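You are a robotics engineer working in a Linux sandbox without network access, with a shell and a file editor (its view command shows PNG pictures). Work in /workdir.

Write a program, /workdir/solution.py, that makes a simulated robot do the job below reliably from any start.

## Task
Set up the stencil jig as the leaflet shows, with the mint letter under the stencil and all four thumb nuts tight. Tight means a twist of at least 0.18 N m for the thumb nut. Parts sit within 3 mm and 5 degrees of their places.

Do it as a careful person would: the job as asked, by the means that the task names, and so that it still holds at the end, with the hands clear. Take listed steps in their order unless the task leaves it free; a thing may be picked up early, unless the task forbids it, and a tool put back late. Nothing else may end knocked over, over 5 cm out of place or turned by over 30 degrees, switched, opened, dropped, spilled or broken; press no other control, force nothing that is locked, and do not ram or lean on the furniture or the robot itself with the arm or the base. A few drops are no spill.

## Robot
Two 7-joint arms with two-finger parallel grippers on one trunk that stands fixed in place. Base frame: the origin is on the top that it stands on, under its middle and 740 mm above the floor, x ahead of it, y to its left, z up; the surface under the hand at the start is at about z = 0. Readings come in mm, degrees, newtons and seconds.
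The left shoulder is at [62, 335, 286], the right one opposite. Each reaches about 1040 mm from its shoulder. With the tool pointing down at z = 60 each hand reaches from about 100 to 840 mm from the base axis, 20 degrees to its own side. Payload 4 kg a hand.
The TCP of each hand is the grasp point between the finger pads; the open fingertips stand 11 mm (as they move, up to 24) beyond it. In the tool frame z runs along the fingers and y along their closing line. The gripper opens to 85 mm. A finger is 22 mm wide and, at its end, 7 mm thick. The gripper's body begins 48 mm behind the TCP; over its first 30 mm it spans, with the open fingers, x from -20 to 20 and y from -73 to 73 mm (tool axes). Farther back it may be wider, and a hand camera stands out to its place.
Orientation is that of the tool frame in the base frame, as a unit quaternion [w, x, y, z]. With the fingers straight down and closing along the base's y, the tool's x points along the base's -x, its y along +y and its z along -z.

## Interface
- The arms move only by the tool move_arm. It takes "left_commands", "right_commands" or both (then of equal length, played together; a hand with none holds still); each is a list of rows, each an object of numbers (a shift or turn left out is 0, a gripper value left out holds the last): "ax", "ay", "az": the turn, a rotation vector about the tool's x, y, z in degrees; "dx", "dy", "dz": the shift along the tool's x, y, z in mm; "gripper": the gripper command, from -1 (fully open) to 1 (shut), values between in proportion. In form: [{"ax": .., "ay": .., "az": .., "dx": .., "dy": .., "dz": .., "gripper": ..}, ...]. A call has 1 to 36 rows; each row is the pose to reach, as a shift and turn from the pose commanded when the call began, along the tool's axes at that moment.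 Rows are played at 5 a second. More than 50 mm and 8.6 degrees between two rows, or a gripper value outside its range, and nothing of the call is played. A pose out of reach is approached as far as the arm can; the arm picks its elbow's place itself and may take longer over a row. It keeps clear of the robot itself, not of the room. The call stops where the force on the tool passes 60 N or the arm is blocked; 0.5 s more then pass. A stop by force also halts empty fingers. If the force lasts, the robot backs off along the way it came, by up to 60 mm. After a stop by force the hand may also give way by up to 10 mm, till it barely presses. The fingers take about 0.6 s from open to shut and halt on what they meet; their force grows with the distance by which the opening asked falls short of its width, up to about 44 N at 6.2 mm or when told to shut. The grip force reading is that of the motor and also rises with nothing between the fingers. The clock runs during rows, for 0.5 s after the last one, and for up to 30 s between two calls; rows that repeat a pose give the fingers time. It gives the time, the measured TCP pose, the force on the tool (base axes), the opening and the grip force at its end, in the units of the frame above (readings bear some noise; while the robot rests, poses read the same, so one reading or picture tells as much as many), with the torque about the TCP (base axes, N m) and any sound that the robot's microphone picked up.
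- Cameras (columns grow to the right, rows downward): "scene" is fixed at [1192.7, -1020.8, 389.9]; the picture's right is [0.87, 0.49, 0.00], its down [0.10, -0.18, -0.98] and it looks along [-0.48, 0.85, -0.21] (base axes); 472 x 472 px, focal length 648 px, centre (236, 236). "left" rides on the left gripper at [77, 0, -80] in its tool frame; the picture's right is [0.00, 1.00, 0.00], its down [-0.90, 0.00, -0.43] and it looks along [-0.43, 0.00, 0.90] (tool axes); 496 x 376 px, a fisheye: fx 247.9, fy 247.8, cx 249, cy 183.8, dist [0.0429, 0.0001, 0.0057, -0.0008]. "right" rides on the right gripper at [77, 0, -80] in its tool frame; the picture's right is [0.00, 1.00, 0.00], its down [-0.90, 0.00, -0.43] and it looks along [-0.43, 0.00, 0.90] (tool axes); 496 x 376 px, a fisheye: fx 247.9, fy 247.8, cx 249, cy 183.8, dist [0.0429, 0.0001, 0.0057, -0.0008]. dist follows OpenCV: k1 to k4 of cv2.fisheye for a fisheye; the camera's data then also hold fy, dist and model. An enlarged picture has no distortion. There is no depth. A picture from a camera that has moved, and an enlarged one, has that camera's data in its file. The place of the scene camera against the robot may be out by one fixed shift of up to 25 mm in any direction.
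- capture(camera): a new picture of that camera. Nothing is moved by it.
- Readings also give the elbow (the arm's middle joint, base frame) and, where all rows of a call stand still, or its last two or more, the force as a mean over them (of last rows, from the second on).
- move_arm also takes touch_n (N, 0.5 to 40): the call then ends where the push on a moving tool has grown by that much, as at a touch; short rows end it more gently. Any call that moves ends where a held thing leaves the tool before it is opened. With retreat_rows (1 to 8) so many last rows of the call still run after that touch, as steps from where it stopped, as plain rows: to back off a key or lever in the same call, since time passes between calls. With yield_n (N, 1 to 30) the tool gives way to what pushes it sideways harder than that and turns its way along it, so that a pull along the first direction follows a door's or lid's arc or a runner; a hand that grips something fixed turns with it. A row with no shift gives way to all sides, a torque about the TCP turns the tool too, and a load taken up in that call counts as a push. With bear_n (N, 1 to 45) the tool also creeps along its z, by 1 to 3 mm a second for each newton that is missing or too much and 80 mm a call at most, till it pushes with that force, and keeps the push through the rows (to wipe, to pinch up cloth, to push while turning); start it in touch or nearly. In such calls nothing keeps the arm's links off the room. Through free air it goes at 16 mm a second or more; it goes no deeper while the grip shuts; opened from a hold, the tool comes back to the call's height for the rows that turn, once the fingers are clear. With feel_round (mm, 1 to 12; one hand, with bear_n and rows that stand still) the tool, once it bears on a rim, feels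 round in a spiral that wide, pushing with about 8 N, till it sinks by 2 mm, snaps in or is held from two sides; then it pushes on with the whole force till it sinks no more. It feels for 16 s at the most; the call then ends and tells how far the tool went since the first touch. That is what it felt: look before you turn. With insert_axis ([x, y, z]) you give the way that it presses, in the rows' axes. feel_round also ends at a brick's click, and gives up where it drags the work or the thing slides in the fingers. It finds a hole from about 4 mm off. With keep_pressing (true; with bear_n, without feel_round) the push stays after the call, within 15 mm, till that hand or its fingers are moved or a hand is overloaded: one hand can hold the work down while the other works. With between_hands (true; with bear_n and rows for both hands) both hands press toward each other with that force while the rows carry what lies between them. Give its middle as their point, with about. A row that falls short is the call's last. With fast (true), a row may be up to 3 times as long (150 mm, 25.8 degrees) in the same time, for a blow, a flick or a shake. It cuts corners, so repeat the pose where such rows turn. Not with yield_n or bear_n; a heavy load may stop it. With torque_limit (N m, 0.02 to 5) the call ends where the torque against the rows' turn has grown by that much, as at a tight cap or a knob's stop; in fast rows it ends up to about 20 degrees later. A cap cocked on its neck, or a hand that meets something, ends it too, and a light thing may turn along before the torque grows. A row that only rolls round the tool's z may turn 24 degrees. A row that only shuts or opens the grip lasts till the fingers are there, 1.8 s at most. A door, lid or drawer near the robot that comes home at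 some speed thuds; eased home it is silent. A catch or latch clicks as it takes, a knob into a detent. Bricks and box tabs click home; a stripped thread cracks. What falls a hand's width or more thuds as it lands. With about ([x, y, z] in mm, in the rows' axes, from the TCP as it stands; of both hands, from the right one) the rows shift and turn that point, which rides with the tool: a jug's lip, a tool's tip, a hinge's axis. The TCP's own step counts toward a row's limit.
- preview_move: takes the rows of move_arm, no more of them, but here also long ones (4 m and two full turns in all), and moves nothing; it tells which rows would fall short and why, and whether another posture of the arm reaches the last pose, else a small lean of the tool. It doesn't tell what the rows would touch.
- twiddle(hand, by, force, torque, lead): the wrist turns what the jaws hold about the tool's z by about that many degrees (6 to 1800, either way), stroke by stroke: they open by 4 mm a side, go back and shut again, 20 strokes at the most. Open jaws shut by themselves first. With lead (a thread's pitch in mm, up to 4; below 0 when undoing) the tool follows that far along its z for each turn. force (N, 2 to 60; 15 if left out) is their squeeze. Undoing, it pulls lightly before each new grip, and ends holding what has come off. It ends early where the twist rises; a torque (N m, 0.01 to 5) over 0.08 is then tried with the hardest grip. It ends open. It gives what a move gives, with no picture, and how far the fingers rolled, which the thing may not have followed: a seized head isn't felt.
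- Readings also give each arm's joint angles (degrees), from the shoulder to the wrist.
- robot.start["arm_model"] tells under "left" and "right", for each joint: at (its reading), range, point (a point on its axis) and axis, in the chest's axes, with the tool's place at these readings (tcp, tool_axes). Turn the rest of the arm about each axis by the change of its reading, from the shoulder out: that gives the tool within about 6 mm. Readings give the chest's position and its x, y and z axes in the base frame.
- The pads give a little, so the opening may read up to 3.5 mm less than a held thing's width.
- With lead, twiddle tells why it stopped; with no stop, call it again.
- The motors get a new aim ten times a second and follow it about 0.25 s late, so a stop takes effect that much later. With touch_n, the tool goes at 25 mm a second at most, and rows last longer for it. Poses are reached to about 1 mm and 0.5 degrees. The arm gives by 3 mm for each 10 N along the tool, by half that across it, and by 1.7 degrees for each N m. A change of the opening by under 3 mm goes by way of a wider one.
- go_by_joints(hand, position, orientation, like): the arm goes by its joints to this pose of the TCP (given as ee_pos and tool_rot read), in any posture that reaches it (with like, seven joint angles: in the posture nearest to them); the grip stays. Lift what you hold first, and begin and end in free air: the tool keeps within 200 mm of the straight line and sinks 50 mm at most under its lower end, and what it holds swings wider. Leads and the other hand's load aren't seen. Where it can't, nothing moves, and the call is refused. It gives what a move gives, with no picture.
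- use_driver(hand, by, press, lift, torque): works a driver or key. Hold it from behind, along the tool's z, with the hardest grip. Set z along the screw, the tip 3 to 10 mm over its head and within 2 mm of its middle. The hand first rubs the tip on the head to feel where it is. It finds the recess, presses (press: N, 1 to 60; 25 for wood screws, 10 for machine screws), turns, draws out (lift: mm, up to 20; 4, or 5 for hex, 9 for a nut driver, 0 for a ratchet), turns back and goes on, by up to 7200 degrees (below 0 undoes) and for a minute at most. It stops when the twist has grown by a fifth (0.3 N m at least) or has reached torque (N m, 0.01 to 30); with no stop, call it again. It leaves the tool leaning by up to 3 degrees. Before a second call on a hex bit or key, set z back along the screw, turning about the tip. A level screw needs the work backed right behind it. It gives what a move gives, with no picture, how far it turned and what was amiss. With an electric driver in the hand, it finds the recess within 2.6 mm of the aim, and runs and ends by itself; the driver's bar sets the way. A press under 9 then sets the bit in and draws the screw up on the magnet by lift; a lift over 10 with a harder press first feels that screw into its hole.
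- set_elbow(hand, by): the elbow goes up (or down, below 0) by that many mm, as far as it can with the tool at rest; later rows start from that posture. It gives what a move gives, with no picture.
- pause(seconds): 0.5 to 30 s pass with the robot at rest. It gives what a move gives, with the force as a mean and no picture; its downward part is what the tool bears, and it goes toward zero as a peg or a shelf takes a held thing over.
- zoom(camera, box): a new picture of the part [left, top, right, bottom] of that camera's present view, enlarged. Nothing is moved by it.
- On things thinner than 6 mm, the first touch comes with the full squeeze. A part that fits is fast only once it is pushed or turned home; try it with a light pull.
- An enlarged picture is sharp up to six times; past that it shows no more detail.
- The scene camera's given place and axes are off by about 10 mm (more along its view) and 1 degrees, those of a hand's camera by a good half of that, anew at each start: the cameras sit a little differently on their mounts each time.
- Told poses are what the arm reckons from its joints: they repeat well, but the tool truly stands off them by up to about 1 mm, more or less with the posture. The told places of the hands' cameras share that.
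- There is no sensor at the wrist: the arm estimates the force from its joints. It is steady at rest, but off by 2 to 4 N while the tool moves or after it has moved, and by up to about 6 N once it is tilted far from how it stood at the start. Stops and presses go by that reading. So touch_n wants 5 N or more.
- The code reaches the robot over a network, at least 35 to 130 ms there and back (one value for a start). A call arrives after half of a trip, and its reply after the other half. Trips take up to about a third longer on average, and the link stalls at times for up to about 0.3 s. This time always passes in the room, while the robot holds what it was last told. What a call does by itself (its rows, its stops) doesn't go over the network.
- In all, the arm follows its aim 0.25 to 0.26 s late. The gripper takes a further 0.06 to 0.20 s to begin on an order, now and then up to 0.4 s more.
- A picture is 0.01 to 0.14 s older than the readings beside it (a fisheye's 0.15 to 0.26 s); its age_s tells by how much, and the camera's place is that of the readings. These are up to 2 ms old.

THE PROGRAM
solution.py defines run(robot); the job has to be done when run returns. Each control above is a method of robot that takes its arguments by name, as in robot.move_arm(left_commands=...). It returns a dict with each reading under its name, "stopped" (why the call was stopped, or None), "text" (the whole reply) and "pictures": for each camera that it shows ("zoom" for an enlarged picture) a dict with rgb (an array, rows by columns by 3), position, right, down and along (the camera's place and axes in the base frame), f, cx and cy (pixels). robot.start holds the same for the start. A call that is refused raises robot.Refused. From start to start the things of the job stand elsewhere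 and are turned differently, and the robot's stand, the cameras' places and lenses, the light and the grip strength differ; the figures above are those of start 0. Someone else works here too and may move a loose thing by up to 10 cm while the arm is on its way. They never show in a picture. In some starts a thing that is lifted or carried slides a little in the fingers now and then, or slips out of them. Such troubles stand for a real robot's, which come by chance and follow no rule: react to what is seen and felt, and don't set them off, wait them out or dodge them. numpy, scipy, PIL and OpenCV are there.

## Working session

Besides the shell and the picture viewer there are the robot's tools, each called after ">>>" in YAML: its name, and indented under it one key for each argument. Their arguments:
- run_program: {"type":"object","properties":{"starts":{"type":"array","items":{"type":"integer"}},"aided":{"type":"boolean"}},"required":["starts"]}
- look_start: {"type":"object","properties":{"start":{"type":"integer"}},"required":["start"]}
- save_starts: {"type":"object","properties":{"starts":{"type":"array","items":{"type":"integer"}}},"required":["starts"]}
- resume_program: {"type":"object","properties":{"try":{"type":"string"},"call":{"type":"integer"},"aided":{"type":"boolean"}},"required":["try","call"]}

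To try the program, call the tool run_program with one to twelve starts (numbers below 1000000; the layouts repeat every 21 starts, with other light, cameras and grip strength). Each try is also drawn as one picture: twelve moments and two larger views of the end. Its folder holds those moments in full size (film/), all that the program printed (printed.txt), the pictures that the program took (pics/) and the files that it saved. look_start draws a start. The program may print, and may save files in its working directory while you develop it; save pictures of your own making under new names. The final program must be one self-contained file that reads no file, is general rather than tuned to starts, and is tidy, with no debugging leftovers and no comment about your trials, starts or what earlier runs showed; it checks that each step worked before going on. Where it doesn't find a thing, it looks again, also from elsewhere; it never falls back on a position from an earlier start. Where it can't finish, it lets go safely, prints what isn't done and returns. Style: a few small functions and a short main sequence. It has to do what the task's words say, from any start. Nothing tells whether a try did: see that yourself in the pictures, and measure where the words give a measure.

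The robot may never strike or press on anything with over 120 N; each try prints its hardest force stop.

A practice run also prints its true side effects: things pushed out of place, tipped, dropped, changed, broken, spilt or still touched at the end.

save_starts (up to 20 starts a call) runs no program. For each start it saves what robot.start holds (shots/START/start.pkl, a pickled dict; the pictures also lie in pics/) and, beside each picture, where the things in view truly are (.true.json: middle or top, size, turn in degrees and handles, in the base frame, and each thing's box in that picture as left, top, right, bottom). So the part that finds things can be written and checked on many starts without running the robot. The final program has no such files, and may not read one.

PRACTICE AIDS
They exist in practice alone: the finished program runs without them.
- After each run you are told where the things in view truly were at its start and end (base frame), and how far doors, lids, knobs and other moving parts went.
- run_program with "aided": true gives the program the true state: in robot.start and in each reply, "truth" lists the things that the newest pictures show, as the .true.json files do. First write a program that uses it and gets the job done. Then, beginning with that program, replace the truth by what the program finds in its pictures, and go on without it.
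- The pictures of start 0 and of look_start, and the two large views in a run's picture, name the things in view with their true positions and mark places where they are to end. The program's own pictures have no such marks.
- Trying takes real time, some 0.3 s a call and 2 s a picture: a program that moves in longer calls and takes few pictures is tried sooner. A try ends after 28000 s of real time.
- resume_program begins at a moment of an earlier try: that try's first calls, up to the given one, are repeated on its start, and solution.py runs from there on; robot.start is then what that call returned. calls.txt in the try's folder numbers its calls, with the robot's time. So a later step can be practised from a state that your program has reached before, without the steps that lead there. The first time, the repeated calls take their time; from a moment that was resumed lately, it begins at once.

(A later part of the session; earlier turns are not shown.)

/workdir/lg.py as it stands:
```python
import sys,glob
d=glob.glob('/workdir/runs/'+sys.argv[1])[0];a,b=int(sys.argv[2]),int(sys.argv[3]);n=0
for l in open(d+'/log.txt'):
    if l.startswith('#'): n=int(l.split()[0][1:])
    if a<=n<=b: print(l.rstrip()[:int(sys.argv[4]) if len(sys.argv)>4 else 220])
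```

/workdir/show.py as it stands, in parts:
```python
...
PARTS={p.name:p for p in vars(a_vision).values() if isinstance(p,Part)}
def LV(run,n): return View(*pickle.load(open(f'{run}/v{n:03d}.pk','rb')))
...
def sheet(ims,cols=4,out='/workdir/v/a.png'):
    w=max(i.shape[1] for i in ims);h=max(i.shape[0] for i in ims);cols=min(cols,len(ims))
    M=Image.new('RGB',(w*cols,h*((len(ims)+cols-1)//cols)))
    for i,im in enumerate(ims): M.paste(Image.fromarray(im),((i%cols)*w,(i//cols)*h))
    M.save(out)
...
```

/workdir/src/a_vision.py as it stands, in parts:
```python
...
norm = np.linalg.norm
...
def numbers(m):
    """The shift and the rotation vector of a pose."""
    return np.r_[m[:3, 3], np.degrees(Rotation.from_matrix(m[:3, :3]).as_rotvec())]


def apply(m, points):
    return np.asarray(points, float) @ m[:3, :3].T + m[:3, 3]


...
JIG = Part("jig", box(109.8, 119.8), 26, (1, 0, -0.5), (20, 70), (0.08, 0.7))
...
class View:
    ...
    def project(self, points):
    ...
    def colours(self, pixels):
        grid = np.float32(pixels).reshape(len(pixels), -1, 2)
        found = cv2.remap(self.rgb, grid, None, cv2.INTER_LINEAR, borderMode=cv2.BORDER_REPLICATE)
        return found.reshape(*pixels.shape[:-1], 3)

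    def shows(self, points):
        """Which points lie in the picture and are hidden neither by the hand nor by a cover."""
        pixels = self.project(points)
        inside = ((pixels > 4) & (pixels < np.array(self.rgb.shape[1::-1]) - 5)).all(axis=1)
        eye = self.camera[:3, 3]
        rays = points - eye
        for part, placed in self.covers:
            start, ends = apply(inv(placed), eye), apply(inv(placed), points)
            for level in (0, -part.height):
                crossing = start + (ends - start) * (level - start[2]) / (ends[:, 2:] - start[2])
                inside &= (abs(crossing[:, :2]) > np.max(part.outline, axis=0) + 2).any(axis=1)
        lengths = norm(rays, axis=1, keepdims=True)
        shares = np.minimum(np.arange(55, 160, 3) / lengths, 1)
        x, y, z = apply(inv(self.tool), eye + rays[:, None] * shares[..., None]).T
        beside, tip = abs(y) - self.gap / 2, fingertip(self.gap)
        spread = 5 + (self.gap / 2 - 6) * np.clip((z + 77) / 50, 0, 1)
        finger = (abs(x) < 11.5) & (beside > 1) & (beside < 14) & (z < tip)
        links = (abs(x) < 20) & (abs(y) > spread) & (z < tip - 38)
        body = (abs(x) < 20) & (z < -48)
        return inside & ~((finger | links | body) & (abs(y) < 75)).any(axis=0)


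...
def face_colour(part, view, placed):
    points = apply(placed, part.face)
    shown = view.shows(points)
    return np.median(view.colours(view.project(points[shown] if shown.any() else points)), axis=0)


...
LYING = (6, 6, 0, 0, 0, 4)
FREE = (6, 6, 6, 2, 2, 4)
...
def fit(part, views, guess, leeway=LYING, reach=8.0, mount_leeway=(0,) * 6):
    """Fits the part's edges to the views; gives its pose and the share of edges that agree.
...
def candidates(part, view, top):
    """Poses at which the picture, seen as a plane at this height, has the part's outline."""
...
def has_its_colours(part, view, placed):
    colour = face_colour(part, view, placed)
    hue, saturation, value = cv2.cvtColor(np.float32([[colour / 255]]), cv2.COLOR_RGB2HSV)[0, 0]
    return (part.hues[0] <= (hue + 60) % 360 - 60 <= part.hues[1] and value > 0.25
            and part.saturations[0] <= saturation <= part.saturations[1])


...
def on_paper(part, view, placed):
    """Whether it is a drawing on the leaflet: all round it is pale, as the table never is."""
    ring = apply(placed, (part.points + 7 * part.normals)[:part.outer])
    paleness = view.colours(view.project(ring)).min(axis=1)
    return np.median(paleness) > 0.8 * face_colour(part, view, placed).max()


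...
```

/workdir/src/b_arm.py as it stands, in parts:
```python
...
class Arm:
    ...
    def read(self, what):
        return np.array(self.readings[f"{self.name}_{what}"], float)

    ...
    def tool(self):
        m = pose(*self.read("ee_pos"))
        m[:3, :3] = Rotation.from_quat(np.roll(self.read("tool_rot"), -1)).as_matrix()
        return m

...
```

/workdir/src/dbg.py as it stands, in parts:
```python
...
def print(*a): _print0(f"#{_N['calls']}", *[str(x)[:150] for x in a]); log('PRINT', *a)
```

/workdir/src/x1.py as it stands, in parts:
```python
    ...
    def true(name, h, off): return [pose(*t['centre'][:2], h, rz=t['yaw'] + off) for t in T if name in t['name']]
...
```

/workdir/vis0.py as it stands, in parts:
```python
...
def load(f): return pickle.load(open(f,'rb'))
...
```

View /workdir/v/a.png

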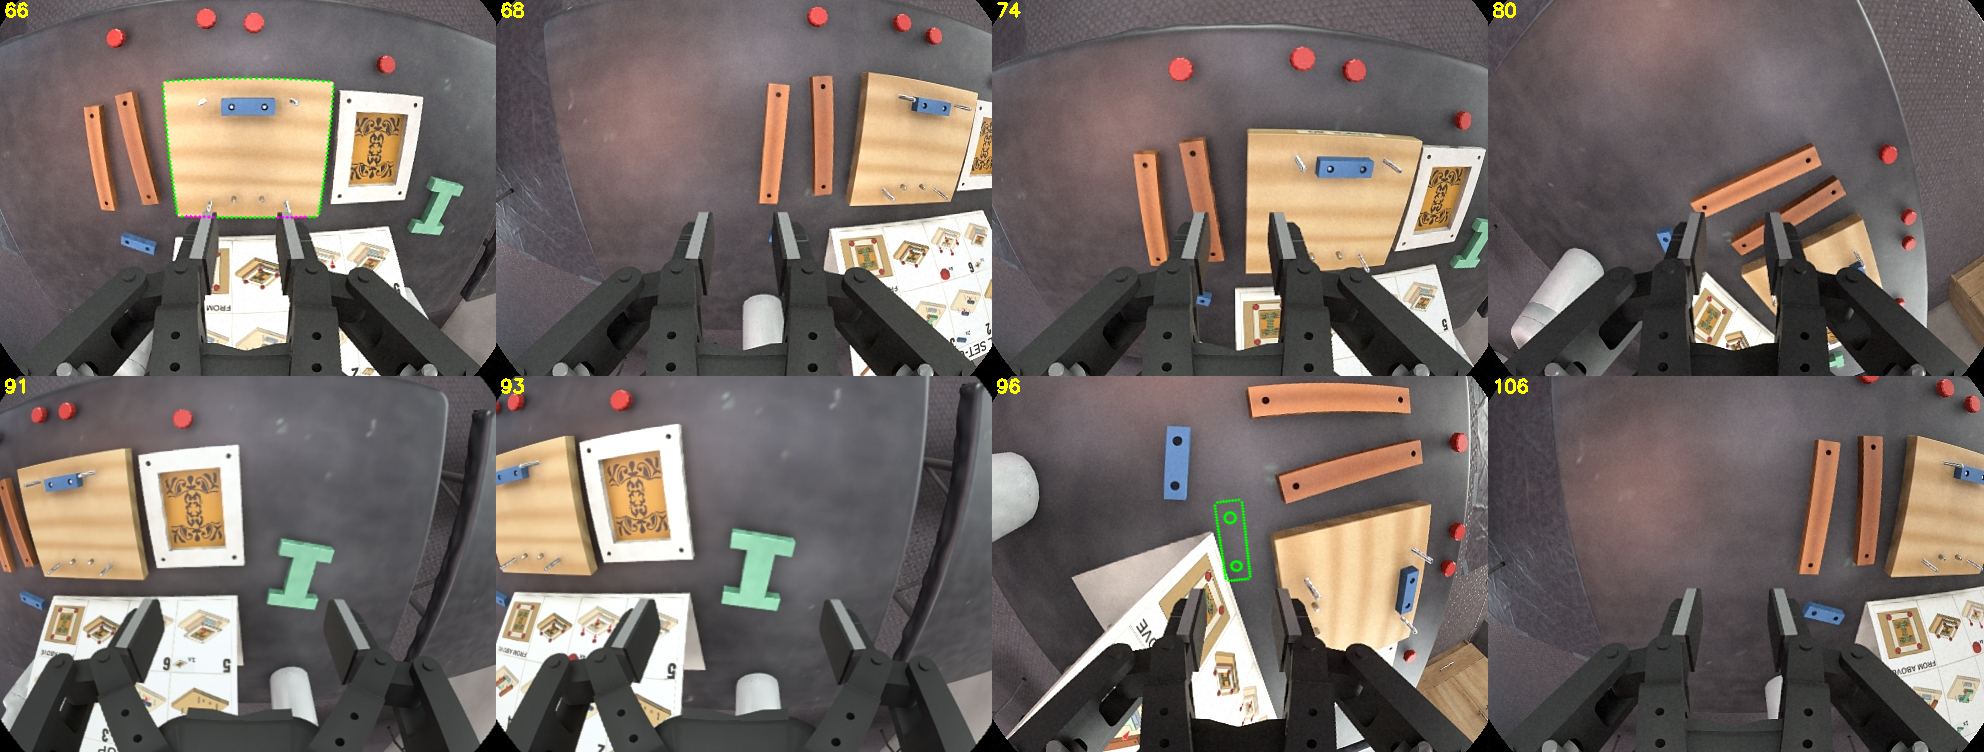

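```bash
cd /workdir && export OMP_NUM_THREADS=1 OPENBLAS_NUM_THREADS=1; cat > why.py <<'E'
import sys
from show import *
run=glob.glob('/workdir/runs/'+sys.argv[1])[0]
part=[p for k,p in PARTS.items() if sys.argv[2] in k][0]
floor=float(sys.argv[3])
for n in map(int,sys.argv[4:]):
    v=LV(run,n);print('view',n)
    for g in candidates(part,v,floor+part.height)[:60]:
        if not has_its_colours(part,v,g): continue
        p,s=fit(part,[v],g,FREE if part is JIG else LYING,12 if part is JIG else 6)
        ex=''
        if part.holes:
            c=apply(p,[(*h,0) for h in part.holes]);ex=v.colours(v.project(c)).sum(axis=1)/face_colour(part,v,p).sum()
        print(numbers(p),'paper',on_paper(part,v,g),'sup',round(s,2),'shown',round(v.shows(apply(p,part.points)).mean(),2),ex)
E
python3 why.py 015_start18 stop 0 66 106 100; sed -n 1,60p t6.py
```

```text
view 66
[529.16  68.72  16.     0.     0.   -89.24] paper False sup 0.88 shown 1.0 [1.53 0.61]
[529.49  54.61  16.     0.     0.   -89.98] paper False sup 0.56 shown 1.0 [0.97 1.01]
[270.66 289.93  16.     0.     0.    72.3 ] paper False sup 0.22 shown 0.07 [0.24 0.34]
[529.33  35.28  16.    -0.    -0.   -90.17] paper False sup 0.49 shown 1.0 [1.32 1.05]
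[530.68 107.31  16.     0.     0.    82.88] paper False sup 0.3 shown 1.0 [1.22 0.97]
view 106
[531.58  57.77  16.     0.     0.   -89.38] paper False sup 0.71 shown 0.89 [1.01 0.44]
[531.8   40.34  16.    -0.    -0.   -90.08] paper False sup 0.97 shown 0.61 [1.41 1.11]
[531.83  21.26  16.    -0.    -0.   -90.17] paper False sup 0.69 shown 0.47 [0.22 0.99]
[531.77  -0.68  16.     0.     0.   -89.55] paper False sup 0.38 shown 0.15 [0.89 0.97]
[270.06 288.56  16.     0.     0.    71.8 ] paper False sup 1.0 shown 0.45 [0.29 0.19]
view 100
[528.61  69.36  16.     0.     0.   -89.61] paper False sup 0.88 shown 1.0 [1.52 0.68]
[270.17 290.74  16.     0.     0.    72.11] paper False sup 0.26 shown 0.07 [0.13 0.49]
[529.68  34.58  16.     0.     0.   -87.03] paper False sup 0.51 shown 1.0 [1.3  1.02]
[531.69 106.69  16.     0.     0.    78.92] paper False sup 0.33 shown 1.0 [1.23 0.99]
from show import *
for run in sorted(glob.glob('runs/013*')):
  F=fits(run);seen=set()
  for name,ns,g,p,a,k in F:
    if len(ns)==6 and ns[0] not in seen:
        seen.add(ns[0])
        for d in ((0,0),(8,-8),(-8,8)):
            V=[LV(run,n) for n in ns];j=pose(*d)@g
            for r in(20,3): j,s=fit(JIG,V,j,reach=r,mount_leeway=(10,10,10,1,1,1))
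            print(run,ns[0],numbers(j),round(s,3),numbers(V[0].mount))
```

```bash
cd /workdir && export OMP_NUM_THREADS=1 OPENBLAS_NUM_THREADS=1; python3 - <<'E'
import pickle,glob,numpy as np
for f in sorted(glob.glob('shots/*/start.pkl'),key=lambda s:int(s.split('/')[1])):
    s=pickle.load(open(f,'rb'));m=s['arm_model']['left'];P=np.array(m['point'])
    print(f.split('/')[1],s['chest position'],P[1],round(np.linalg.norm(P[3]-P[1])),round(np.linalg.norm(P[5]-P[3])),round(np.linalg.norm(P[5]-m['tcp'])),m['range'][3])
E
python3 lg.py 015_start20 176 200 230
```

```text
0 [0.2, 0.1, 285.8] [ 62. 335.   0.] 421 315 310 [2.0, 145.0]
1 [0.0, -0.2, 286.0] [ 61.6 335.1   0. ] 421 314 310 [2.0, 145.0]
2 [0.0, -0.0, 285.9] [ 57.5 334.8   0. ] 421 314 310 [2.0, 145.0]
3 [0.1, -0.0, 285.9] [ 59.6 335.4   0. ] 421 314 310 [2.0, 145.0]
4 [-0.0, -0.0, 285.7] [ 64.8 327.7   0. ] 421 314 310 [2.0, 145.0]
6 [-0.1, 0.0, 285.9] [ 60.2 335.4   0. ] 421 314 310 [2.0, 145.0]
7 [0.2, -0.1, 285.8] [ 57.1 334.5   0. ] 421 314 310 [2.0, 145.0]
8 [0.1, -0.1, 285.8] [ 56.8 334.3   0. ] 421 314 310 [2.0, 145.0]
9 [-0.0, -0.0, 286.0] [ 64.3 326.8   0. ] 421 314 310 [2.0, 145.0]
10 [0.0, -0.0, 285.8] [ 56.5 334.1   0. ] 421 314 310 [2.0, 145.0]
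11 [0.1, -0.0, 285.7] [ 56.7 334.2   0. ] 421 314 310 [2.0, 145.0]
12 [-0.0, -0.2, 286.0] [ 57.4 334.7   0. ] 421 314 310 [2.0, 145.0]
13 [-0.1, -0.1, 285.8] [ 59.  335.3   0. ] 421 314 310 [2.0, 145.0]
14 [0.0, 0.1, 285.7] [ 64.4 326.9   0. ] 421 314 310 [2.0, 145.0]
15 [-0.2, 0.1, 285.8] [ 56.8 334.3   0. ] 421 314 310 [2.0, 145.0]
16 [0.1, -0.3, 285.7] [ 60.  335.4   0. ] 421 314 310 [2.0, 145.0]
18 [-0.0, -0.0, 285.9] [ 60.5 335.4   0. ] 421 314 310 [2.0, 145.0]
19 [-0.2, 0.2, 285.6] [ 62.7 334.6   0. ] 421 314 310 [2.0, 145.0]
20 [-0.0, 0.1, 285.9] [ 63.1 334.4   0. ] 421 314 310 [2.0, 145.0]
21 [0.0, -0.1, 285.8] [ 62. 335.   0.] 421 314 310 [2.0, 145.0]
#176 t317.6 l pick<install [374.2 317.8 51.7 0.1 -0.1 -5.2] F [0.4 0.2 -0.8] T [-0.08 0.03 0.2] gap 43.2 0.0 {'touch_n': 10}
    fit side rail pick<install [177] [383.71 316.16 18 0 0 -5.2] d [-0.28 -0.08 0 0 0 0.02] 1.0
#178 t319.5 l pick<install [373.7 317 26.8 0.1 -0.2 -5.2] F [-0.3 0.1 0] T [-0.08 -0.13 0.2] gap 43.2 0.1 {'touch_n': 10}
#179 t320.5 l set_gap<pick [373.6 316.9 26.8 0.1 -0.1 -5.2] F [0 0.2 0.5] T [-0.05 -0.13 0.2] gap 30.0 32.0
#180 t325.5 l travel<put [450.3 8.7 113.9 0.1 0.2 -0.2] F [-0.2 1.6 -1] T [-0.35 -0.06 0.1] gap 30.0 32.1
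    fit side rail inspect<line_up [181, 182] [460.11 8.3 104.72 -0.09 0.53 -0.21] d [-0.27 -0.53 -0.32 -0.08 0.19 0.06] 0.93
    fit jig follow_jig<inspect [181, 182] [460.68 69.77 26 0 0 -0.1] d [-0.12 -0.29 0 0 0 0.03] 1.0
#183 t327.0 l line_up<put [450.6 8.8 96.2 0.3 -0.3 -0.1] F [-0.4 0.9 -1.6] T [-0.25 -0.24 0.06] gap 30.0 31.4
    fit side rail inspect<line_up [184, 185] [460.32 8.58 87.17 0.1 0.01 -0.22] d [-0.18 0.12 0.06 -0.04 0.05 -0.13] 0.92
    fit jig follow_jig<inspect [184, 185] [460.43 69.9 26 0 0 -0.08] d [-0.25 0.14 0 0 0 0.02] 1.0
#186 t331.1 l lower<sets_down [450.3 8.6 52.6 0.2 -0.3 -0.1] F [-1.6 2 3.2] T [-0.44 0.05 -0.01] gap 30.0 31.5 {'touch_n': 9}
#187 t332.5 l set_gap<install [450.2 8.6 52.5 0.3 -0.3 -0.1] F [-0.7 1.7 -0.5] T [-0.33 -0.1 0.11] gap 39.3 0.0
#188 t333.9 l check<check [450.4 9.2 96.1 0.3 -0.5 -0.2] F [-0.9 2.6 -1.1] T [-0.48 -0.21 0.17] gap 39.3 0.0
    fit side rail inspect<check [189, 190] [459.93 8.33 43.72 0 -0.01 -0.32] d [-0.41 -0.57 -0.28 0 -0.01 -0.24] 0.89
    fit jig follow_jig<inspect [189, 190] [460.38 69.92 26 0 0 -0.05] d [-0.04 0.01 0 0 0 0.02] 0.99
  RESULT side rail [-0.4 -0.59 -0.28 0 -0.01 -0.26] 1.0327501391638498
#191 t336.6 l travel<search [500.5 70.5 288.6 -0.2 0.3 -0.3] F [-0.9 2.3 -0.8] T [-0.4 -0.22 0.13] gap 39.3 0.1
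    fit jig follow_jig<search [192] [461.03 70.33 26 0 0 -0.11] d [0.65 0.41 0 0 0 -0.05] 0.99
    detect side rail [192] () ['[454.37 219.5 18 0 0 -4.5]']
#193 t340.9 l travel<pick [444 220.8 125.3 0.1 0.2 -4.2] F [-0.6 0.2 -0.9] T [-0.12 -0.09 0.13] gap 43.2 0.0
    fit side rail pick<install [194] [453.68 218.99 18 0 0 -4.51] d [-0.65 -0.56 0 0 0 -0.02] 1.0
#195 t344.8 l pick<install [443.4 219.7 51.2 0.1 0.2 -4.2] F [-1.1 2.6 -0.2] T [-0.44 -0.18 0.23] gap 43.2 0.0 {'touch_n': 10}
    fit side rail pick<install [196] [454.01 218.77 18 0 0 -4.51] d [0.35 -0.19 0 0 0 0.01] 1.0
#197 t346.4 l pick<install [443.8 219.9 42.3 0 0.2 -4.4] F [-0.5 3.3 0.3] T [-0.47 -0.09 0.22] gap 43.2 0.0 {'touch_n': 10} ['stopped in row 1 (left hand): TOUCH']
PRINT Setback: the fingers don't get round the side rail.
#198 t350.0 l travel<find_jig [499.1 0.3 289.7 -0 0 -0.2] F [-0.9 1.2 -1.1] T [-0.27 -0.25 0.12] gap 43.2 0.1
    detect jig [199] (0,) ['[460.95 69.79 26.55 0.12 0.09 -0.15]']
#200 t352.1 l travel<search [499.8 70.2 289.9 -0 0 -0.2] F [-1 2.2 -1.4] T [-0.49 -0.24 0.11] gap 43.2 0.0
    fit jig follow_jig<search [201] [460.97 70.68 26 0 0 -0.11] d [0.02 0.88 0 0 0 0.05] 0.99
    detect side rail [201] () ['[454.31 219.73 18 0 0 -4.58]']
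```

```bash
cd /workdir && export OMP_NUM_THREADS=1 OPENBLAS_NUM_THREADS=1; python3 -c "
import json;print(json.dumps(json.load(open('shots/20/pics/000_scene.true.json')))[:1500])"; ls shots/20/pics
```

```text
{"time_s": 0.0, "things": [{"name": "stencil jig", "centre": [460.0, 70.0, 33.0], "size": [240.0, 220.0, 65.0], "yaw": 90.0, "tilt": 0, "foot_top_z": [0.0, 65.0], "box": [107, 227, 257, 294]}, {"name": "side rail", "centre": [452.0, 243.0, 9.0], "size": [30.0, 190.0, 18.0], "yaw": 90.0, "tilt": 0, "foot_top_z": [0.0, 18.0], "box": [172, 235, 254, 246]}, {"name": "end stop", "centre": [444.0, 447.0, 8.0], "size": [72.0, 22.0, 16.0], "yaw": 84.0, "tilt": 0, "foot_top_z": [0.0, 16.0], "box": [225, 219, 243, 231]}, {"name": "side rail", "centre": [384.0, 316.0, 9.0], "size": [30.0, 190.0, 18.0], "yaw": 85.0, "tilt": 0, "foot_top_z": [0.0, 18.0], "box": [159, 225, 234, 240]}, {"name": "end stop", "centre": [391.0, 399.0, 8.0], "size": [72.0, 22.0, 16.0], "yaw": 110.0, "tilt": 0, "foot_top_z": [0.0, 16.0], "box": [205, 221, 214, 230]}, {"name": "small serif letter", "centre": [459.0, -343.0, 9.0], "size": [90.0, 120.0, 18.0], "yaw": 65.0, "tilt": 0, "foot_top_z": [0.0, 18.0], "box": [4, 328, 124, 399]}, {"name": "stencil frame", "centre": [445.0, -149.0, 7.0], "size": [152.0, 190.0, 13.0], "yaw": 86.0, "tilt": 0, "foot_top_z": [0.0, 13.0], "box": [47, 278, 203, 337]}, {"name": "thumb nut", "centre": [585.0, -179.0, 10.0], "size": [28.0, 28.0, 19.0], "yaw": 87.0, "tilt": 0, "foot_top_z": [0.0, 19.0], "box": [196, 312, 215, 329]}, {"name": "thumb nut", "centre": [646.0, -6.0, 10.0], "size": [28.0, 28.0, 19.0], "yaw": 105.0, "tilt": 0, "foot_top_z": [0.0, 19.0], "box": [264, 280, 280,
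000_left.json
000_left.png
000_left.true.json
000_right.json
000_right.png
000_right.true.json
000_scene.json
000_scene.png
000_scene.true.json
```

```bash
cd /workdir && grep -n "PRINT" runs/015_start19/log.txt | cut -c1-250; python3 lg.py 015_start19 296 320 200
```

```text
39:PRINT DROP end stop 0.2 [([505.0, 388.0, 8.0], 62.0, 0), ([362.0, 386.0, 8.0], 127.0, 0)]
40:PRINT Setback: dropped.
53:PRINT Setback: the end stop is no longer where it was.
66:PRINT Setback: the end stop is no longer where it was.
111:PRINT DROP end stop 0.43 [([478.0, 284.0, 18.0], -127.0, 164)]
112:PRINT Setback: dropped.
129:PRINT Setback: the end stop is askew in the fingers.
180:PRINT DROP letter 0.11 [([425.0, -329.0, 9.0], 121.0, 0)]
181:PRINT Setback: dropped.
236:PRINT DROP side rail 0.28 [([464.0, 187.0, 35.0], 88.0, 0), ([533.0, 332.0, 9.0], 92.0, 0)]
237:PRINT Setback: dropped.
281:PRINT DROP side rail 0.19 [([527.0, 315.0, 9.0], 94.0, 0)]
282:PRINT Setback: dropped.
327:PRINT DROP stencil frame 0.53 [([477.0, -82.0, 25.0], 90.0, 14)]
328:PRINT Setback: dropped.
372:PRINT DROP thumb nut 0.85 []
373:PRINT Setback: dropped.
393:PRINT Setback: the jig is not where it was.
412:PRINT Setback: the fingers don't get round the thumb nut.
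426:PRINT Setback: the fingers don't get round the thumb nut.
433:PRINT Setback: the jig can't be found.
449:PRINT Setback: the fingers don't get round the thumb nut.
456:PRINT Setback: the jig can't be found.
457:PRINT Giving up: the thumb nut could not be put in its place.
458:PRINT Not done: thumb nut, thumb nut, thumb nut, thumb nut
#298 t490.8 r lower<sets_down [474.7 8.3 71.1 -0.2 -0.3 -0.2] F [-1.2 -0.8 1.9] T [0.23 0.05 -0.23] gap 28.1 28.6 {'touch_n': 9}
#299 t492.7 r set_gap<install [474.8 8.3 71.1 -0.1 -0.3 -0.1] F [-1.1 -0.6 1] T [0.19 -0.07 0.01] gap 37.1 0.0
#300 t494.1 r check<check [474 8.5 114.8 -0.1 -0.3 -0.1] F [0.9 -1 -0.6] T [0.38 0.1 -0.13] gap 37.1 0.1
    fit stencil frame inspect<check [301, 302] [459.49 70.37 56.8 -0.23 0.05 0.04] d [0.33 0.23 -0.2 -0.23 0.05 0.1] 0.98
    fit jig follow_jig<inspect [301, 302] [459.25 70.24 26 0 0 -0.1] d [0.1 0.1 0 0 0 -0.04] 1.0
  RESULT stencil frame [0.24 0.13 -0.2 -0.23 0.05 0.13] 0.4543190024847833
#303 t496.7 r travel<search [499.6 70.7 288.2 -0.2 -0.3 -0.1] F [-0.7 -0.5 -0.5] T [0.41 0.11 -0.08] gap 37.1 0.1
    fit jig follow_jig<search [304] [460.56 70.78 26 0 0 0.05] d [1.31 0.53 0 0 0 0.15] 1.0
    detect thumb nut [304] () ['[649.68 54.53 19 0 0 0]', '[648.11 214.08 19 0 0 0]', '[646.27 -140.45 19 0 0 0]', '[625.4 265.91 19 0 0 0]']
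#305 t500.3 r travel<pick [646.4 -140.3 126.6 -0 0.1 0] F [0.1 -0.8 0.8] T [0.22 0.17 -0.17] gap 40.3 0.1
    fit thumb nut pick<install [306] [645.92 -140.08 19 0 0 0] d [-0.35 0.37 0 0 0 0] 0.73
#307 t504.2 r pick<install [645.5 -139.7 51.2 0 0.1 -0.1] F [-0.2 -0.7 1.3] T [0.22 0.04 -0.13] gap 40.3 0.1 {'touch_n': 10}
    fit thumb nut pick<install [308] [646.18 -140.27 19 0 0 0] d [0.26 -0.19 0 0 0 0] 0.78
#309 t506.1 r pick<install [645.6 -140.2 26.8 0 0.1 -0.1] F [-1 -0.6 0.2] T [0.4 -0.16 0.06] gap 40.3 0.0 {'touch_n': 10}
#310 t507.3 r set_gap<pick [645.6 -140.2 26.9 0 0.1 -0.1] F [-1.2 -0.5 -0.1] T [0.33 -0.05 0.03] gap 27.7 29.4
#311 t508.5 r put<install [645.7 -140.6 114.6 0 0.1 -0.1] F [0.1 -0.4 -1] T [0.18 0.13 -0.08] gap 27.7 28.5
#312 t512.3 r put<install [380.1 131.2 113.7 -0.2 0 -0.1] F [-0.2 -0.5 0.2] T [0.28 -0.12 -0.03] gap 31.7 0.0
#313 t514.4 r put<install [379.9 131.3 113.6 -0.1 0.1 -0.1] F [-1.3 0.4 0.1] T [0.1 -0.36 -0.13] gap 31.7 0.1 {'seconds': 1.5}
PRINT DROP thumb nut 0.85 []
PRINT Setback: dropped.
#314 t517.6 r travel<find_jig [499.6 -0.4 289.9 0 0.1 -0.1] F [-0.6 -0.6 0.6] T [0.32 0.07 0] gap 31.7 0.0
    detect jig [315] (0,) ['[460.59 70.22 26.51 -0.18 0.26 0.13]']
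#316 t519.6 r travel<search [500 70.4 290 -0.1 0.1 -0.1] F [-0.3 -0.4 0] T [0.27 -0.19 -0.04] gap 31.7 0.0
    fit jig follow_jig<search [317] [460.8 70.44 26 0 0 0.1] d [0.21 0.22 0 0 0 -0.04] 1.0
    detect thumb nut [317] () ['[649.87 54.3 19 0 0 0]', '[648.04 213.76 19 0 0 0]', '[625.36 265.46 19 0 0 0]']
#318 t521.2 r loose_parts<search [469.9 -0.2 250.2 -0 0 -0.1] F [0.3 -0.1 0.4] T [0.16 0.14 0.04] gap 31.7 0.1
    detect thumb nut [317, 319] (8,) ['[648.33 55.11 28 -2.97 9.15 0.01]', '[647.6 214.7 15.72 1.91 -14.53 0.07]', '[625.21 267.57 14.66 1.95 -8.16 0.06]', '[428.03 98.34 29.28 -6.65 -20.79 -0.15]']
    detect thumb nut [317, 319] (26,) ['[642.57 55.83 45.99 1.68 -0.23 0]', '[647.22 213.94 16.94 1.99 -15.63 0.3]', '[625.07 267.07 15.41 1.5 -7.9 0.15]', '[431.9 96.93 61.85 -31.8 -18.45 -1.3]']
    detect thumb nut [317, 319] (44,) ['[432.59 96.6 63.38 -31.95 -19.12 -1.73]', '[639.45 56.6 60.87 5.53 6.04 -0.03]', '[148.15 2.34 61.71 -24.47 -9.57 -0.28]']
    detect thumb nut [317, 319] (60,) ['[433.69 93.39 65.76 -17.62 -17.98 -1.84]', '[636.94 57.19 72.47 7.75 10.65 -0.14]']
#320 t526.2 r travel<pick [618.5 50.5 249.7 -2.2 -0.1 0.5] F [0.2 -1 -0.5] T [0.32 0.2 -0.06] gap 40.7 0.0  ['right hand out of reach, approached as far as the arm can: row 6 (row 6: joint 4 at its en
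    fit thumb nut pick<install [321] [649.64 55.18 28.52 -8.16 -3.53 0.76] d [1.22 0.04 0.72 -5.24 -12.67 -0] 0.91
```

```bash
cd /workdir && export OMP_NUM_THREADS=1 OPENBLAS_NUM_THREADS=1; python3 lg.py 015_start19 320 362 330 | grep -v "detect thumb"; python3 show.py 015_start19 317 319 321 357
```

```text
#320 t526.2 r travel<pick [618.5 50.5 249.7 -2.2 -0.1 0.5] F [0.2 -1 -0.5] T [0.32 0.2 -0.06] gap 40.7 0.0  ['right hand out of reach, approached as far as the arm can: row 6 (row 6: joint 4 at its end (1 is at the shoulder); short by 33.0 mm and 1.0 degrees)']
    fit thumb nut pick<install [321] [649.64 55.18 28.52 -8.16 -3.53 0.76] d [1.22 0.04 0.72 -5.24 -12.67 -0] 0.91
#322 t534.7 r pick<install [649.1 60.8 60.8 -7.9 -0.1 0.4] F [-0.7 -0.9 0.7] T [-0.08 -0.14 -0.18] gap 40.7 0.0 {'touch_n': 10}
    fit thumb nut pick<install [321, 323] [648.21 55.62 20.09 -10.09 -6.73 0.92] d [-1.93 1.65 -8.18 -1.95 -3.19 0] 0.81
#324 t537.0 r pick<install [648.5 58 28.1 -9.9 -0.4 0.4] F [-0.3 0.1 -0.1] T [0.03 -0.01 0.04] gap 40.7 0.0 {'touch_n': 10}
#325 t538.1 r set_gap<pick [647.6 58.5 27.7 -9.9 -0.3 0.4] F [-0.5 -1.1 -0.1] T [0.44 0.02 -0.18] gap 28.4 28.9
#326 t540.2 r travel<put [646.2 57 72.2 -9.6 -0.6 0.5] F [-0.2 0.5 -0.2] T [0.16 -0.06 -0.08] gap 28.4 28.7  ['right hand out of reach, approached as far as the arm can: row 3 (row 3: joint 4 at its end (1 is at the shoulder); short by 23.0 mm and 0.0 degrees)']
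    fit thumb nut inspect<line_up [327, 328] [643.45 54.65 60.56 -8.59 -4.3 0.86] d [-3.86 1.21 -3.42 1.28 2.77 0] 0.75
    fit jig follow_jig<inspect [327, 328] [460.7 70.44 26 0 0 0.09] d [-0.1 -0 0 0 0 -0.01] 0.03
PRINT Setback: the jig is not where it was.
#329 t542.6 r travel<put_back [643.9 55.2 104.8 -9.5 -1 0.5] F [-0.8 -0.8 -0.1] T [0.23 -0.05 -0.17] gap 28.4 29.1  ['right hand out of reach, approached as far as the arm can: row 2 (row 2: joint 4 at its end (1 is at the shoulder); short by 12.0 mm and 0.0 degrees)']
#330 t551.5 r put_back<recover [648.6 -139 27.5 0.3 -0.6 0.5] F [0 1.4 2.6] T [0.17 0.04 -0.09] gap 28.1 29.4 {'touch_n': 10}
#331 t552.7 r set_gap<put_back [648.5 -139.6 25.8 0.3 -0.6 0.5] F [-0.6 0.3 0] T [0.03 -0.03 -0.02] gap 38.5 0.1
#332 t556.3 r travel<find_jig [497.4 -1.4 288.2 0.3 -0.6 0.5] F [0.1 -0.7 -0.1] T [0.42 -0.08 -0.11] gap 38.5 0.1
    detect jig [333] (0,) ['[460.3 69.97 26.27 0.12 0.16 0.02]']
#334 t558.2 r travel<search [500.1 69.2 290.1 0 -0.3 0.5] F [-1.1 -1.5 0.9] T [0.55 0.05 -0.23] gap 38.5 0.0
    fit jig follow_jig<search [335] [460.5 70.48 26 0 0 0.06] d [0.2 0.51 0 0 0 0.05] 1.0
#336 t559.9 r loose_parts<search [469.9 -0.3 250 0 -0.3 0.5] F [-0.2 -1.2 0.7] T [0.13 0.19 -0.17] gap 38.5 0.1
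#338 t564.8 r travel<pick [442.8 111.3 249.1 -21.9 1.7 -4.3] F [0.2 -1.1 0.1] T [0.44 0.08 -0.21] gap 40.3 0.1  ['right hand out of reach, approached as far as the arm can: row 5 (row 5: joint 6 at its end (1 is at the shoulder); short by 40.0 mm and 8.0 degrees)']
    fit thumb nut pick<install [339] [431.31 95.82 59.63 -28.02 -21.06 0.44] d [-0.39 -1.24 -1.1 2.55 -2.29 0] 0.91
#340 t572.1 r pick<install [429.6 110.2 88.6 -27 1.7 -3.5] F [0.5 0.1 1.1] T [0.16 -0.06 -0.07] gap 40.3 0.0 {'touch_n': 10}
    fit thumb nut pick<install [339, 341] [433.27 97.89 64.48 -37.32 -19.95 -1.61] d [3.68 -0.25 4.24 -9.43 1.25 0] 0.78
#342 t573.5 r pick<install [430 111.8 89 -29.4 2.3 -4.7] F [1.6 -0.1 1.5] T [0.22 -0.02 -0.08] gap 40.3 0.0 {'touch_n': 10} ['stopped in row 2 (right hand): TOUCH']
PRINT Setback: the fingers don't get round the thumb nut.
#343 t575.0 r travel<find_jig [429.3 110.5 188.5 -29.4 2.2 -4.8] F [0.3 -1.1 -0.4] T [0.27 -0.09 -0.18] gap 40.3 0.1  ['right hand out of reach, approached as far as the arm can: row 4 (row 4: joint 6 at its end (1 is at the shoulder); short by 34.0 mm and 0.0 degrees)']
    detect jig [344] (0,) ['[459.58 69.95 25.39 -0.08 0.1 -0.01]']
#345 t576.2 r travel<search [429 109.1 199.1 -28.9 1.8 -4.5] F [0.8 -1 -0.4] T [0.24 0.19 -0.03] gap 40.3 0.0  ['right hand out of reach, approached as far as the arm can: row 1 (row 1: joint 6 at its end (1 is at the shoulder); short by 23.0 mm and 1.0 degrees)']
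    fit jig follow_jig<search [346] [459.75 70.41 26 0 0 -0.02] d [0.17 0.46 0 0 0 -0] 1.0
#347 t578.0 r loose_parts<search [397.7 38.6 159.6 -28.9 1.7 -4.4] F [0 -0.8 -0.2] T [0.29 -0.02 -0.14] gap 40.3 0.1
#349 t580.5 r travel<pick [434.9 97.5 159.2 -31.9 3.7 -6.3] F [1.4 -1 0.4] T [0.35 0.3 -0.04] gap 40.3 0.0  ['right hand out of reach, approached as far as the arm can: row 5 (row 5: joint 6 at its end (1 is at the shoulder); short by 31.0 mm and 2.0 degrees)']
    fit thumb nut pick<install [350] [431.88 96.81 62.37 -37.41 -19.78 -2.19] d [-0.46 0.26 0.8 -0.07 0.45 -0] 0.93
#351 t582.2 r pick<install [432.9 102.3 134.7 -32.7 4.3 -7.2] F [1 -1.1 0.1] T [0.31 0.03 -0.14] gap 40.3 0.0 {'touch_n': 10} ['right hand out of reach, approached as far as the arm can: row 1 (row 1: joint 6 at its end (1 is at the shoulder); short by 12.0 mm and 1.0 degrees)']
PRINT Setback: the fingers don't get round the thumb nut.
#352 t583.0 r travel<find_jig [431.3 101.5 145.6 -32.6 4.2 -7.3] F [1.6 -1 -0.3] T [0.23 0.13 -0.18] gap 40.3 0.0  ['right hand out of reach, approached as far as the arm can: row 1 (row 1: joint 6 at its end (1 is at the shoulder); short by 28.0 mm and 0.0 degrees)']
    detect jig [353] (0,) []
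#354 t584.2 r travel<find_jig [430.7 99.1 156.2 -32.2 4 -7.2] F [1.1 0.3 0.7] T [0.14 -0.03 -0.05] gap 40.3 0.1  ['right hand out of reach, approached as far as the arm can: row 1 (row 1: joint 6 at its end (1 is at the shoulder); short by 25.0 mm and 0.0 degrees)']
    detect jig [355] (0,) []
#356 t585.6 r travel<find_jig [430 98.2 166.9 -31.9 3.6 -7.3] F [0.7 -0.8 0.1] T [0.33 0.04 -0.3] gap 40.3 0.0  ['right hand out of reach, approached as far as the arm can: row 1 (row 1: joint 6 at its end (1 is at the shoulder); short by 23.0 mm and 0.0 degrees)']
    detect jig [357] (0,) []
PRINT Setback: the jig can't be found.
#358 t587.0 r travel<find_jig [429.4 96.8 177 -31.8 3.5 -7.3] F [0.4 -0.8 0.9] T [0.36 -0.01 -0.21] gap 40.3 0.0  ['right hand out of reach, approached as far as the arm can: row 1 (row 1: joint 6 at its end (1 is at the shoulder); short by 21.0 mm and 0.0 degrees)']
    detect jig [359] (0,) []
#360 t588.4 r travel<find_jig [428.5 95.7 185.8 -31.4 3.3 -7.4] F [0.3 0.2 -0.9] T [0.15 0.02 -0.14] gap 40.3 0.0  ['right hand out of reach, approached as far as the arm can: row 1 (row 1: joint 6 at its end (1 is at the shoulder); short by 29.0 mm and 0.0 degrees)']
    detect jig [361] (0,) ['[460.34 70.44 25.65 -0.24 0.02 0.01]']
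#362 t589.6 r travel<search [427.6 94.1 192.1 -31.6 3.3 -7.5] F [1.1 -1.9 0.9] T [0.4 0.06 -0.13] gap 40.3 0.1  ['right hand out of reach, approached as far as the arm can: row 1 (row 1: joint 6 at its end (1 is at the shoulder); short by 28.0 mm and 0.0 degrees)']
    fit jig follow_jig<search [363] [459.62 69.58 26 0 0 -0.01] d [-0.72 -0.87 0 0 0 -0.01] 1.0
```

```bash
cd /workdir && ls runs/015_start15 | grep -v "^v[0-9]"; ls runs/015_start15/film runs/015_start15/pics | head -30; grep "PRINT" runs/015_start15/log.txt | cut -c1-260; ls runs/015_start15/pics | tail -4
```

```text
calls.txt
film
film.png
fits.pk
log.txt
pics
printed.txt
solution.py
runs/015_start15/film:
00_0s.png
01_44s.png
02_79s.png
03_106s.png
04_144s.png
05_212s.png
06_291s.png
07_381s.png
08_502s.png
09_588s.png
10_699s.png
11_784s.png

runs/015_start15/pics:
000_left.json
000_left.png
000_right.json
000_right.png
000_scene.json
000_scene.png
008_right.json
008_right.png
011_right.json
011_right.png
013_right.json
013_right.png
016_right.json
016_right.png
018_right.json
PRINT DROP end stop 0.47 [([497.0, 189.0, 26.0], 92.0, 0), ([334.0, 311.0, 8.0], 87.0, 0)]
PRINT Setback: dropped.
PRINT DROP end stop 0.71 [([415.0, 104.0, 32.0], 97.0, 9)]
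PRINT Setback: dropped.
PRINT Setback: the end stop is askew in the fingers.
PRINT DROP letter 0.76 [([460.0, -132.0, 35.0], 87.0, 0)]
PRINT Setback: dropped.
PRINT DROP side rail 0.31 [([454.0, 156.0, 9.0], -92.0, 180), ([415.0, 219.0, 9.0], 100.0, 0)]
PRINT Setback: dropped.
PRINT DROP side rail 0.8 [([456.0, 74.0, 35.0], -91.0, 180)]
PRINT Setback: dropped.
PRINT DROP stencil frame 0.55 [([442.0, -163.0, 39.0], 89.0, 26)]
PRINT Setback: dropped.
PRINT DROP thumb nut 0.23 [([591.0, -119.0, 10.0], -78.0, 180), ([616.0, -103.0, 10.0], 62.0, 0), ([657.0, 88.0, 10.0], 89.0, 0), ([608.0, 197.0, 10.0], 91.0, 0)]
PRINT Setback: dropped.
PRINT DROP thumb nut 0.91 [([584.0, -137.0, 12.0], 128.0, 46), ([380.0, 31.0, 72.0], 165.0, 0), ([657.0, 88.0, 10.0], 89.0, 0), ([608.0, 197.0, 10.0], 91.0, 0)]
PRINT Setback: dropped.
PRINT Setback: the thumb nut is no longer where it was.
PRINT DROP thumb nut 0.77 [([441.0, -188.0, 10.0], 162.0, 0), ([380.0, 31.0, 72.0], 165.0, 0), ([540.0, -91.0, 72.0], 166.0, 0), ([608.0, 197.0, 10.0], 91.0, 0)]
PRINT Setback: dropped.
PRINT DROP thumb nut 0.25 [([380.0, -91.0, 72.0], -106.0, 0), ([380.0, 31.0, 72.0], 165.0, 0), ([540.0, -91.0, 72.0], 165.0, 0), ([606.0, 190.0, 10.0], 93.0, 0)]
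PRINT Setback: dropped.
460_left.json
460_left.png
461_zoom.json
461_zoom.png
```

View /workdir/v/a.png

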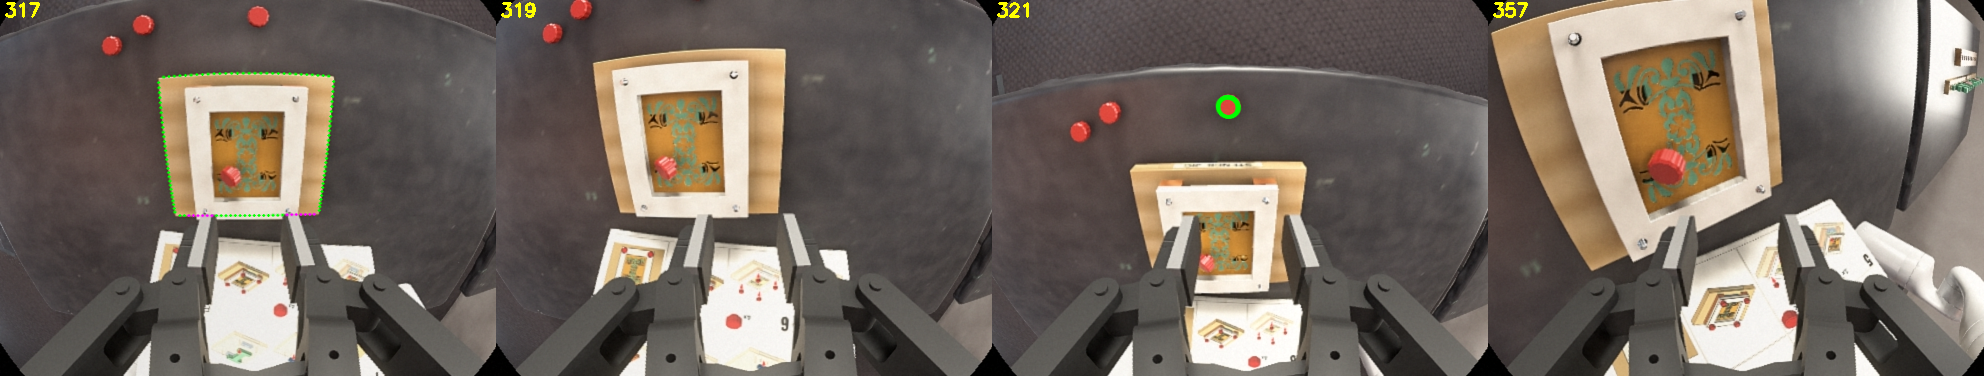

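```bash
cd /workdir && export OMP_NUM_THREADS=1 OPENBLAS_NUM_THREADS=1; python3 - <<'E'
import re
s=open('src/a_vision.py').read()
s=s.replace("links = (abs(x) < 20) & (abs(y) > spread) & (z < tip - 38)","links = (abs(x) < 20) & (abs(y) > spread) & (z < tip - 38 - np.maximum(beside - 30, 0))")
open('src/a_vision.py','w').write(s)
E
cat > occ.py <<'E'
from show import *
ims=[]
for run,n in (('015_start18',66),('015_start18',91),('015_start13',74),('015_start19',317)):
    v=LV('runs/'+run,n)
    g=np.array([(x,y,0) for x in range(-100,700,7) for y in range(-700,700,7)],float)+[0,v.tool[1,3],0]
    px=v.project(g);sh=v.shows(g);im=v.rgb.astype(np.uint8).copy()
    for (u,w),s in zip(px,sh):
        if not s and 0<=u<496 and 0<=w<376: im[int(w),int(u)]=(255,0,255)
    ims.append(im)
sheet(ims)
E
python3 occ.py
python3 - <<'E'
import json,glob,numpy as np,cv2
def rect(t):
    a=np.radians(t['yaw']);R=np.array([[np.cos(a),-np.sin(a)],[np.sin(a),np.cos(a)]]);s=np.array(t['size'][:2])/2
    return (np.array([[1,1],[-1,1],[-1,-1],[1,-1]])*s)@R.T+t['centre'][:2],R,s
for d in sorted(glob.glob('shots/*'),key=lambda s:int(s.split('/')[1])):
    T={}
    for f in glob.glob(d+'/pics/*.true.json'):
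        for t in json.load(open(f))['things']: T[(t['name'],tuple(t['centre']))]=t
    T=list(T.values());o=[]
    for t in T:
        if not any(k in t['name'] for k in('rail','stop','frame','nut')): continue
        P,R,s=rect(t);k=int(s[1]<s[0]);c=[]
        for sg in(1,-1):
            for e in(-11,0,11):
                p=np.array(t['centre'][:2])+R[:,k]*s[k]*sg+R[:,1-k]*e
                c+=[(-cv2.pointPolygonTest(np.float32(rect(u)[0]),tuple(p),True),u['name'].split()[-1]) for u in T if u is not t and u['foot_top_z'][0]>-5 and u['size'][0]<500]
        m=min(c)
        if m[0]<32:o.append('%s-%s %.0f'%(t['name'].split()[-1],m[1],m[0]))
    print(d,o,sorted((int(t['centre'][1]),int(t['centre'][0])) for t in T if 'nut' in t['name']),[t['centre'][1] for t in T if 'jig' in t['name']])
E
```

```text
shots/0 ['frame-jig 32', 'nut-nut 30', 'nut-rail 22'] [(-102, 604), (-55, 662), (222, 614), (282, 589)] [70.0]
shots/1 ['frame-jig 31', 'nut-frame 20', 'nut-jig 29'] [(-106, 605), (-18, 621), (143, 613), (212, 654)] [70.0]
shots/2 ['frame-jig 27', 'nut-frame 30', 'nut-jig 21'] [(-267, 601), (-29, 603), (116, 641), (220, 625)] [-30.0]
shots/3 ['rail-jig 27', 'frame-jig 28', 'nut-frame 21'] [(-260, 572), (-182, 638), (21, 625), (124, 617)] [-30.0]
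shots/4 ['frame-jig 29', 'nut-frame 31', 'nut-frame 28'] [(-141, 619), (-56, 611), (173, 647), (245, 612)] [70.0]
shots/6 ['frame-jig 26', 'nut-rail 25'] [(-351, 652), (-336, 580), (-25, 635), (99, 578)] [-130.0]
shots/7 ['rail-jig 30', 'frame-jig 26', 'nut-jig 24', 'nut-jig 25'] [(-265, 601), (-67, 608), (5, 642), (127, 583)] [-30.0]
shots/8 ['nut-jig 24'] [(-215, 644), (-112, 625), (77, 607), (185, 612)] [-30.0]
shots/9 ['frame-jig 25'] [(-172, 588), (-101, 619), (172, 660), (283, 624)] [70.0]
shots/10 ['frame-jig 26', 'nut-frame 22', 'nut-jig 28', 'nut-nut 29', 'nut-nut 31'] [(-253, 571), (-151, 615), (21, 617), (82, 641)] [-30.0]
shots/11 ['rail-jig 30', 'frame-jig 29'] [(-260, 653), (-236, 585), (54, 657), (158, 597)] [-30.0]
shots/12 ['rail-jig 30', 'frame-jig 30'] [(-250, 632), (-64, 621), (51, 654), (143, 624)] [-30.0]
shots/13 ['rail-jig 23', 'nut-nut 19', 'nut-nut 17'] [(-213, 648), (-52, 647), (0, 649), (198, 660)] [-30.0]
shots/14 ['stop-stop 30', 'stop-stop 29', 'frame-jig 24'] [(-281, 601), (-126, 621), (76, 619), (228, 561)] [-30.0]
shots/15 ['rail-jig 27', 'frame-jig 21', 'nut-jig 30'] [(-256, 635), (-103, 616), (88, 657), (197, 608)] [-30.0]
shots/16 ['frame-jig 19'] [(-315, 624), (-212, 619), (-37, 655), (72, 649)] [-130.0]
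shots/18 ['frame-jig 19', 'nut-frame 28'] [(-138, 605), (63, 649), (128, 657), (267, 644)] [70.0]
shots/19 ['rail-jig 26', 'frame-jig 28', 'nut-nut 25', 'nut-nut 25'] [(-141, 646), (54, 649), (213, 648), (264, 626)] [70.0]
shots/20 ['rail-stop 31', 'stop-stop 30', 'frame-jig 22'] [(-179, 585), (-6, 646), (198, 652), (287, 600)] [70.0]
shots/21 ['frame-jig 32', 'nut-nut 30', 'nut-rail 22'] [(-102, 604), (-55, 662), (222, 614), (282, 589)] [70.0]
```

View /workdir/v/a.png

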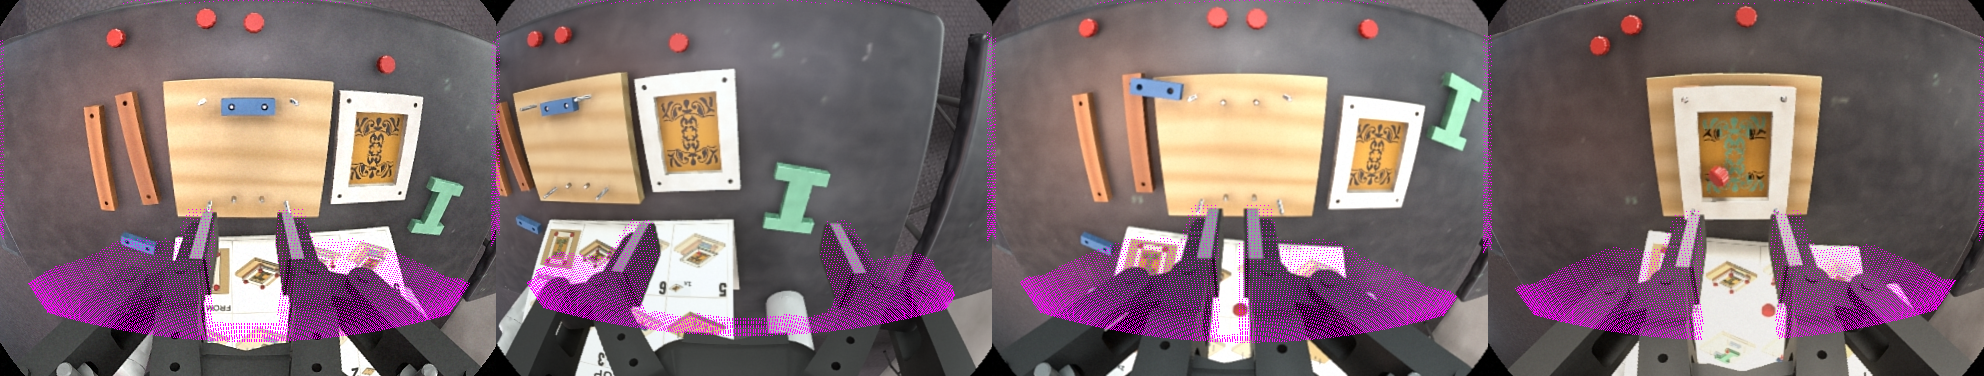

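```bash
cd /workdir && export OMP_NUM_THREADS=1 OPENBLAS_NUM_THREADS=1; python3 - <<'E'
s=open('src/a_vision.py').read()
s=s.replace("(z < tip - 38 - np.maximum(beside - 30, 0))","(z < tip - 38)")
s=s.replace("return inside & ~((finger | links | body) & (abs(y) < 75)).any(axis=0)","return inside & ~((finger | links | body) & (beside < 28)).any(axis=0)")
open('src/a_vision.py','w').write(s)
E
python3 occ.py
```

```text
(no output)
```

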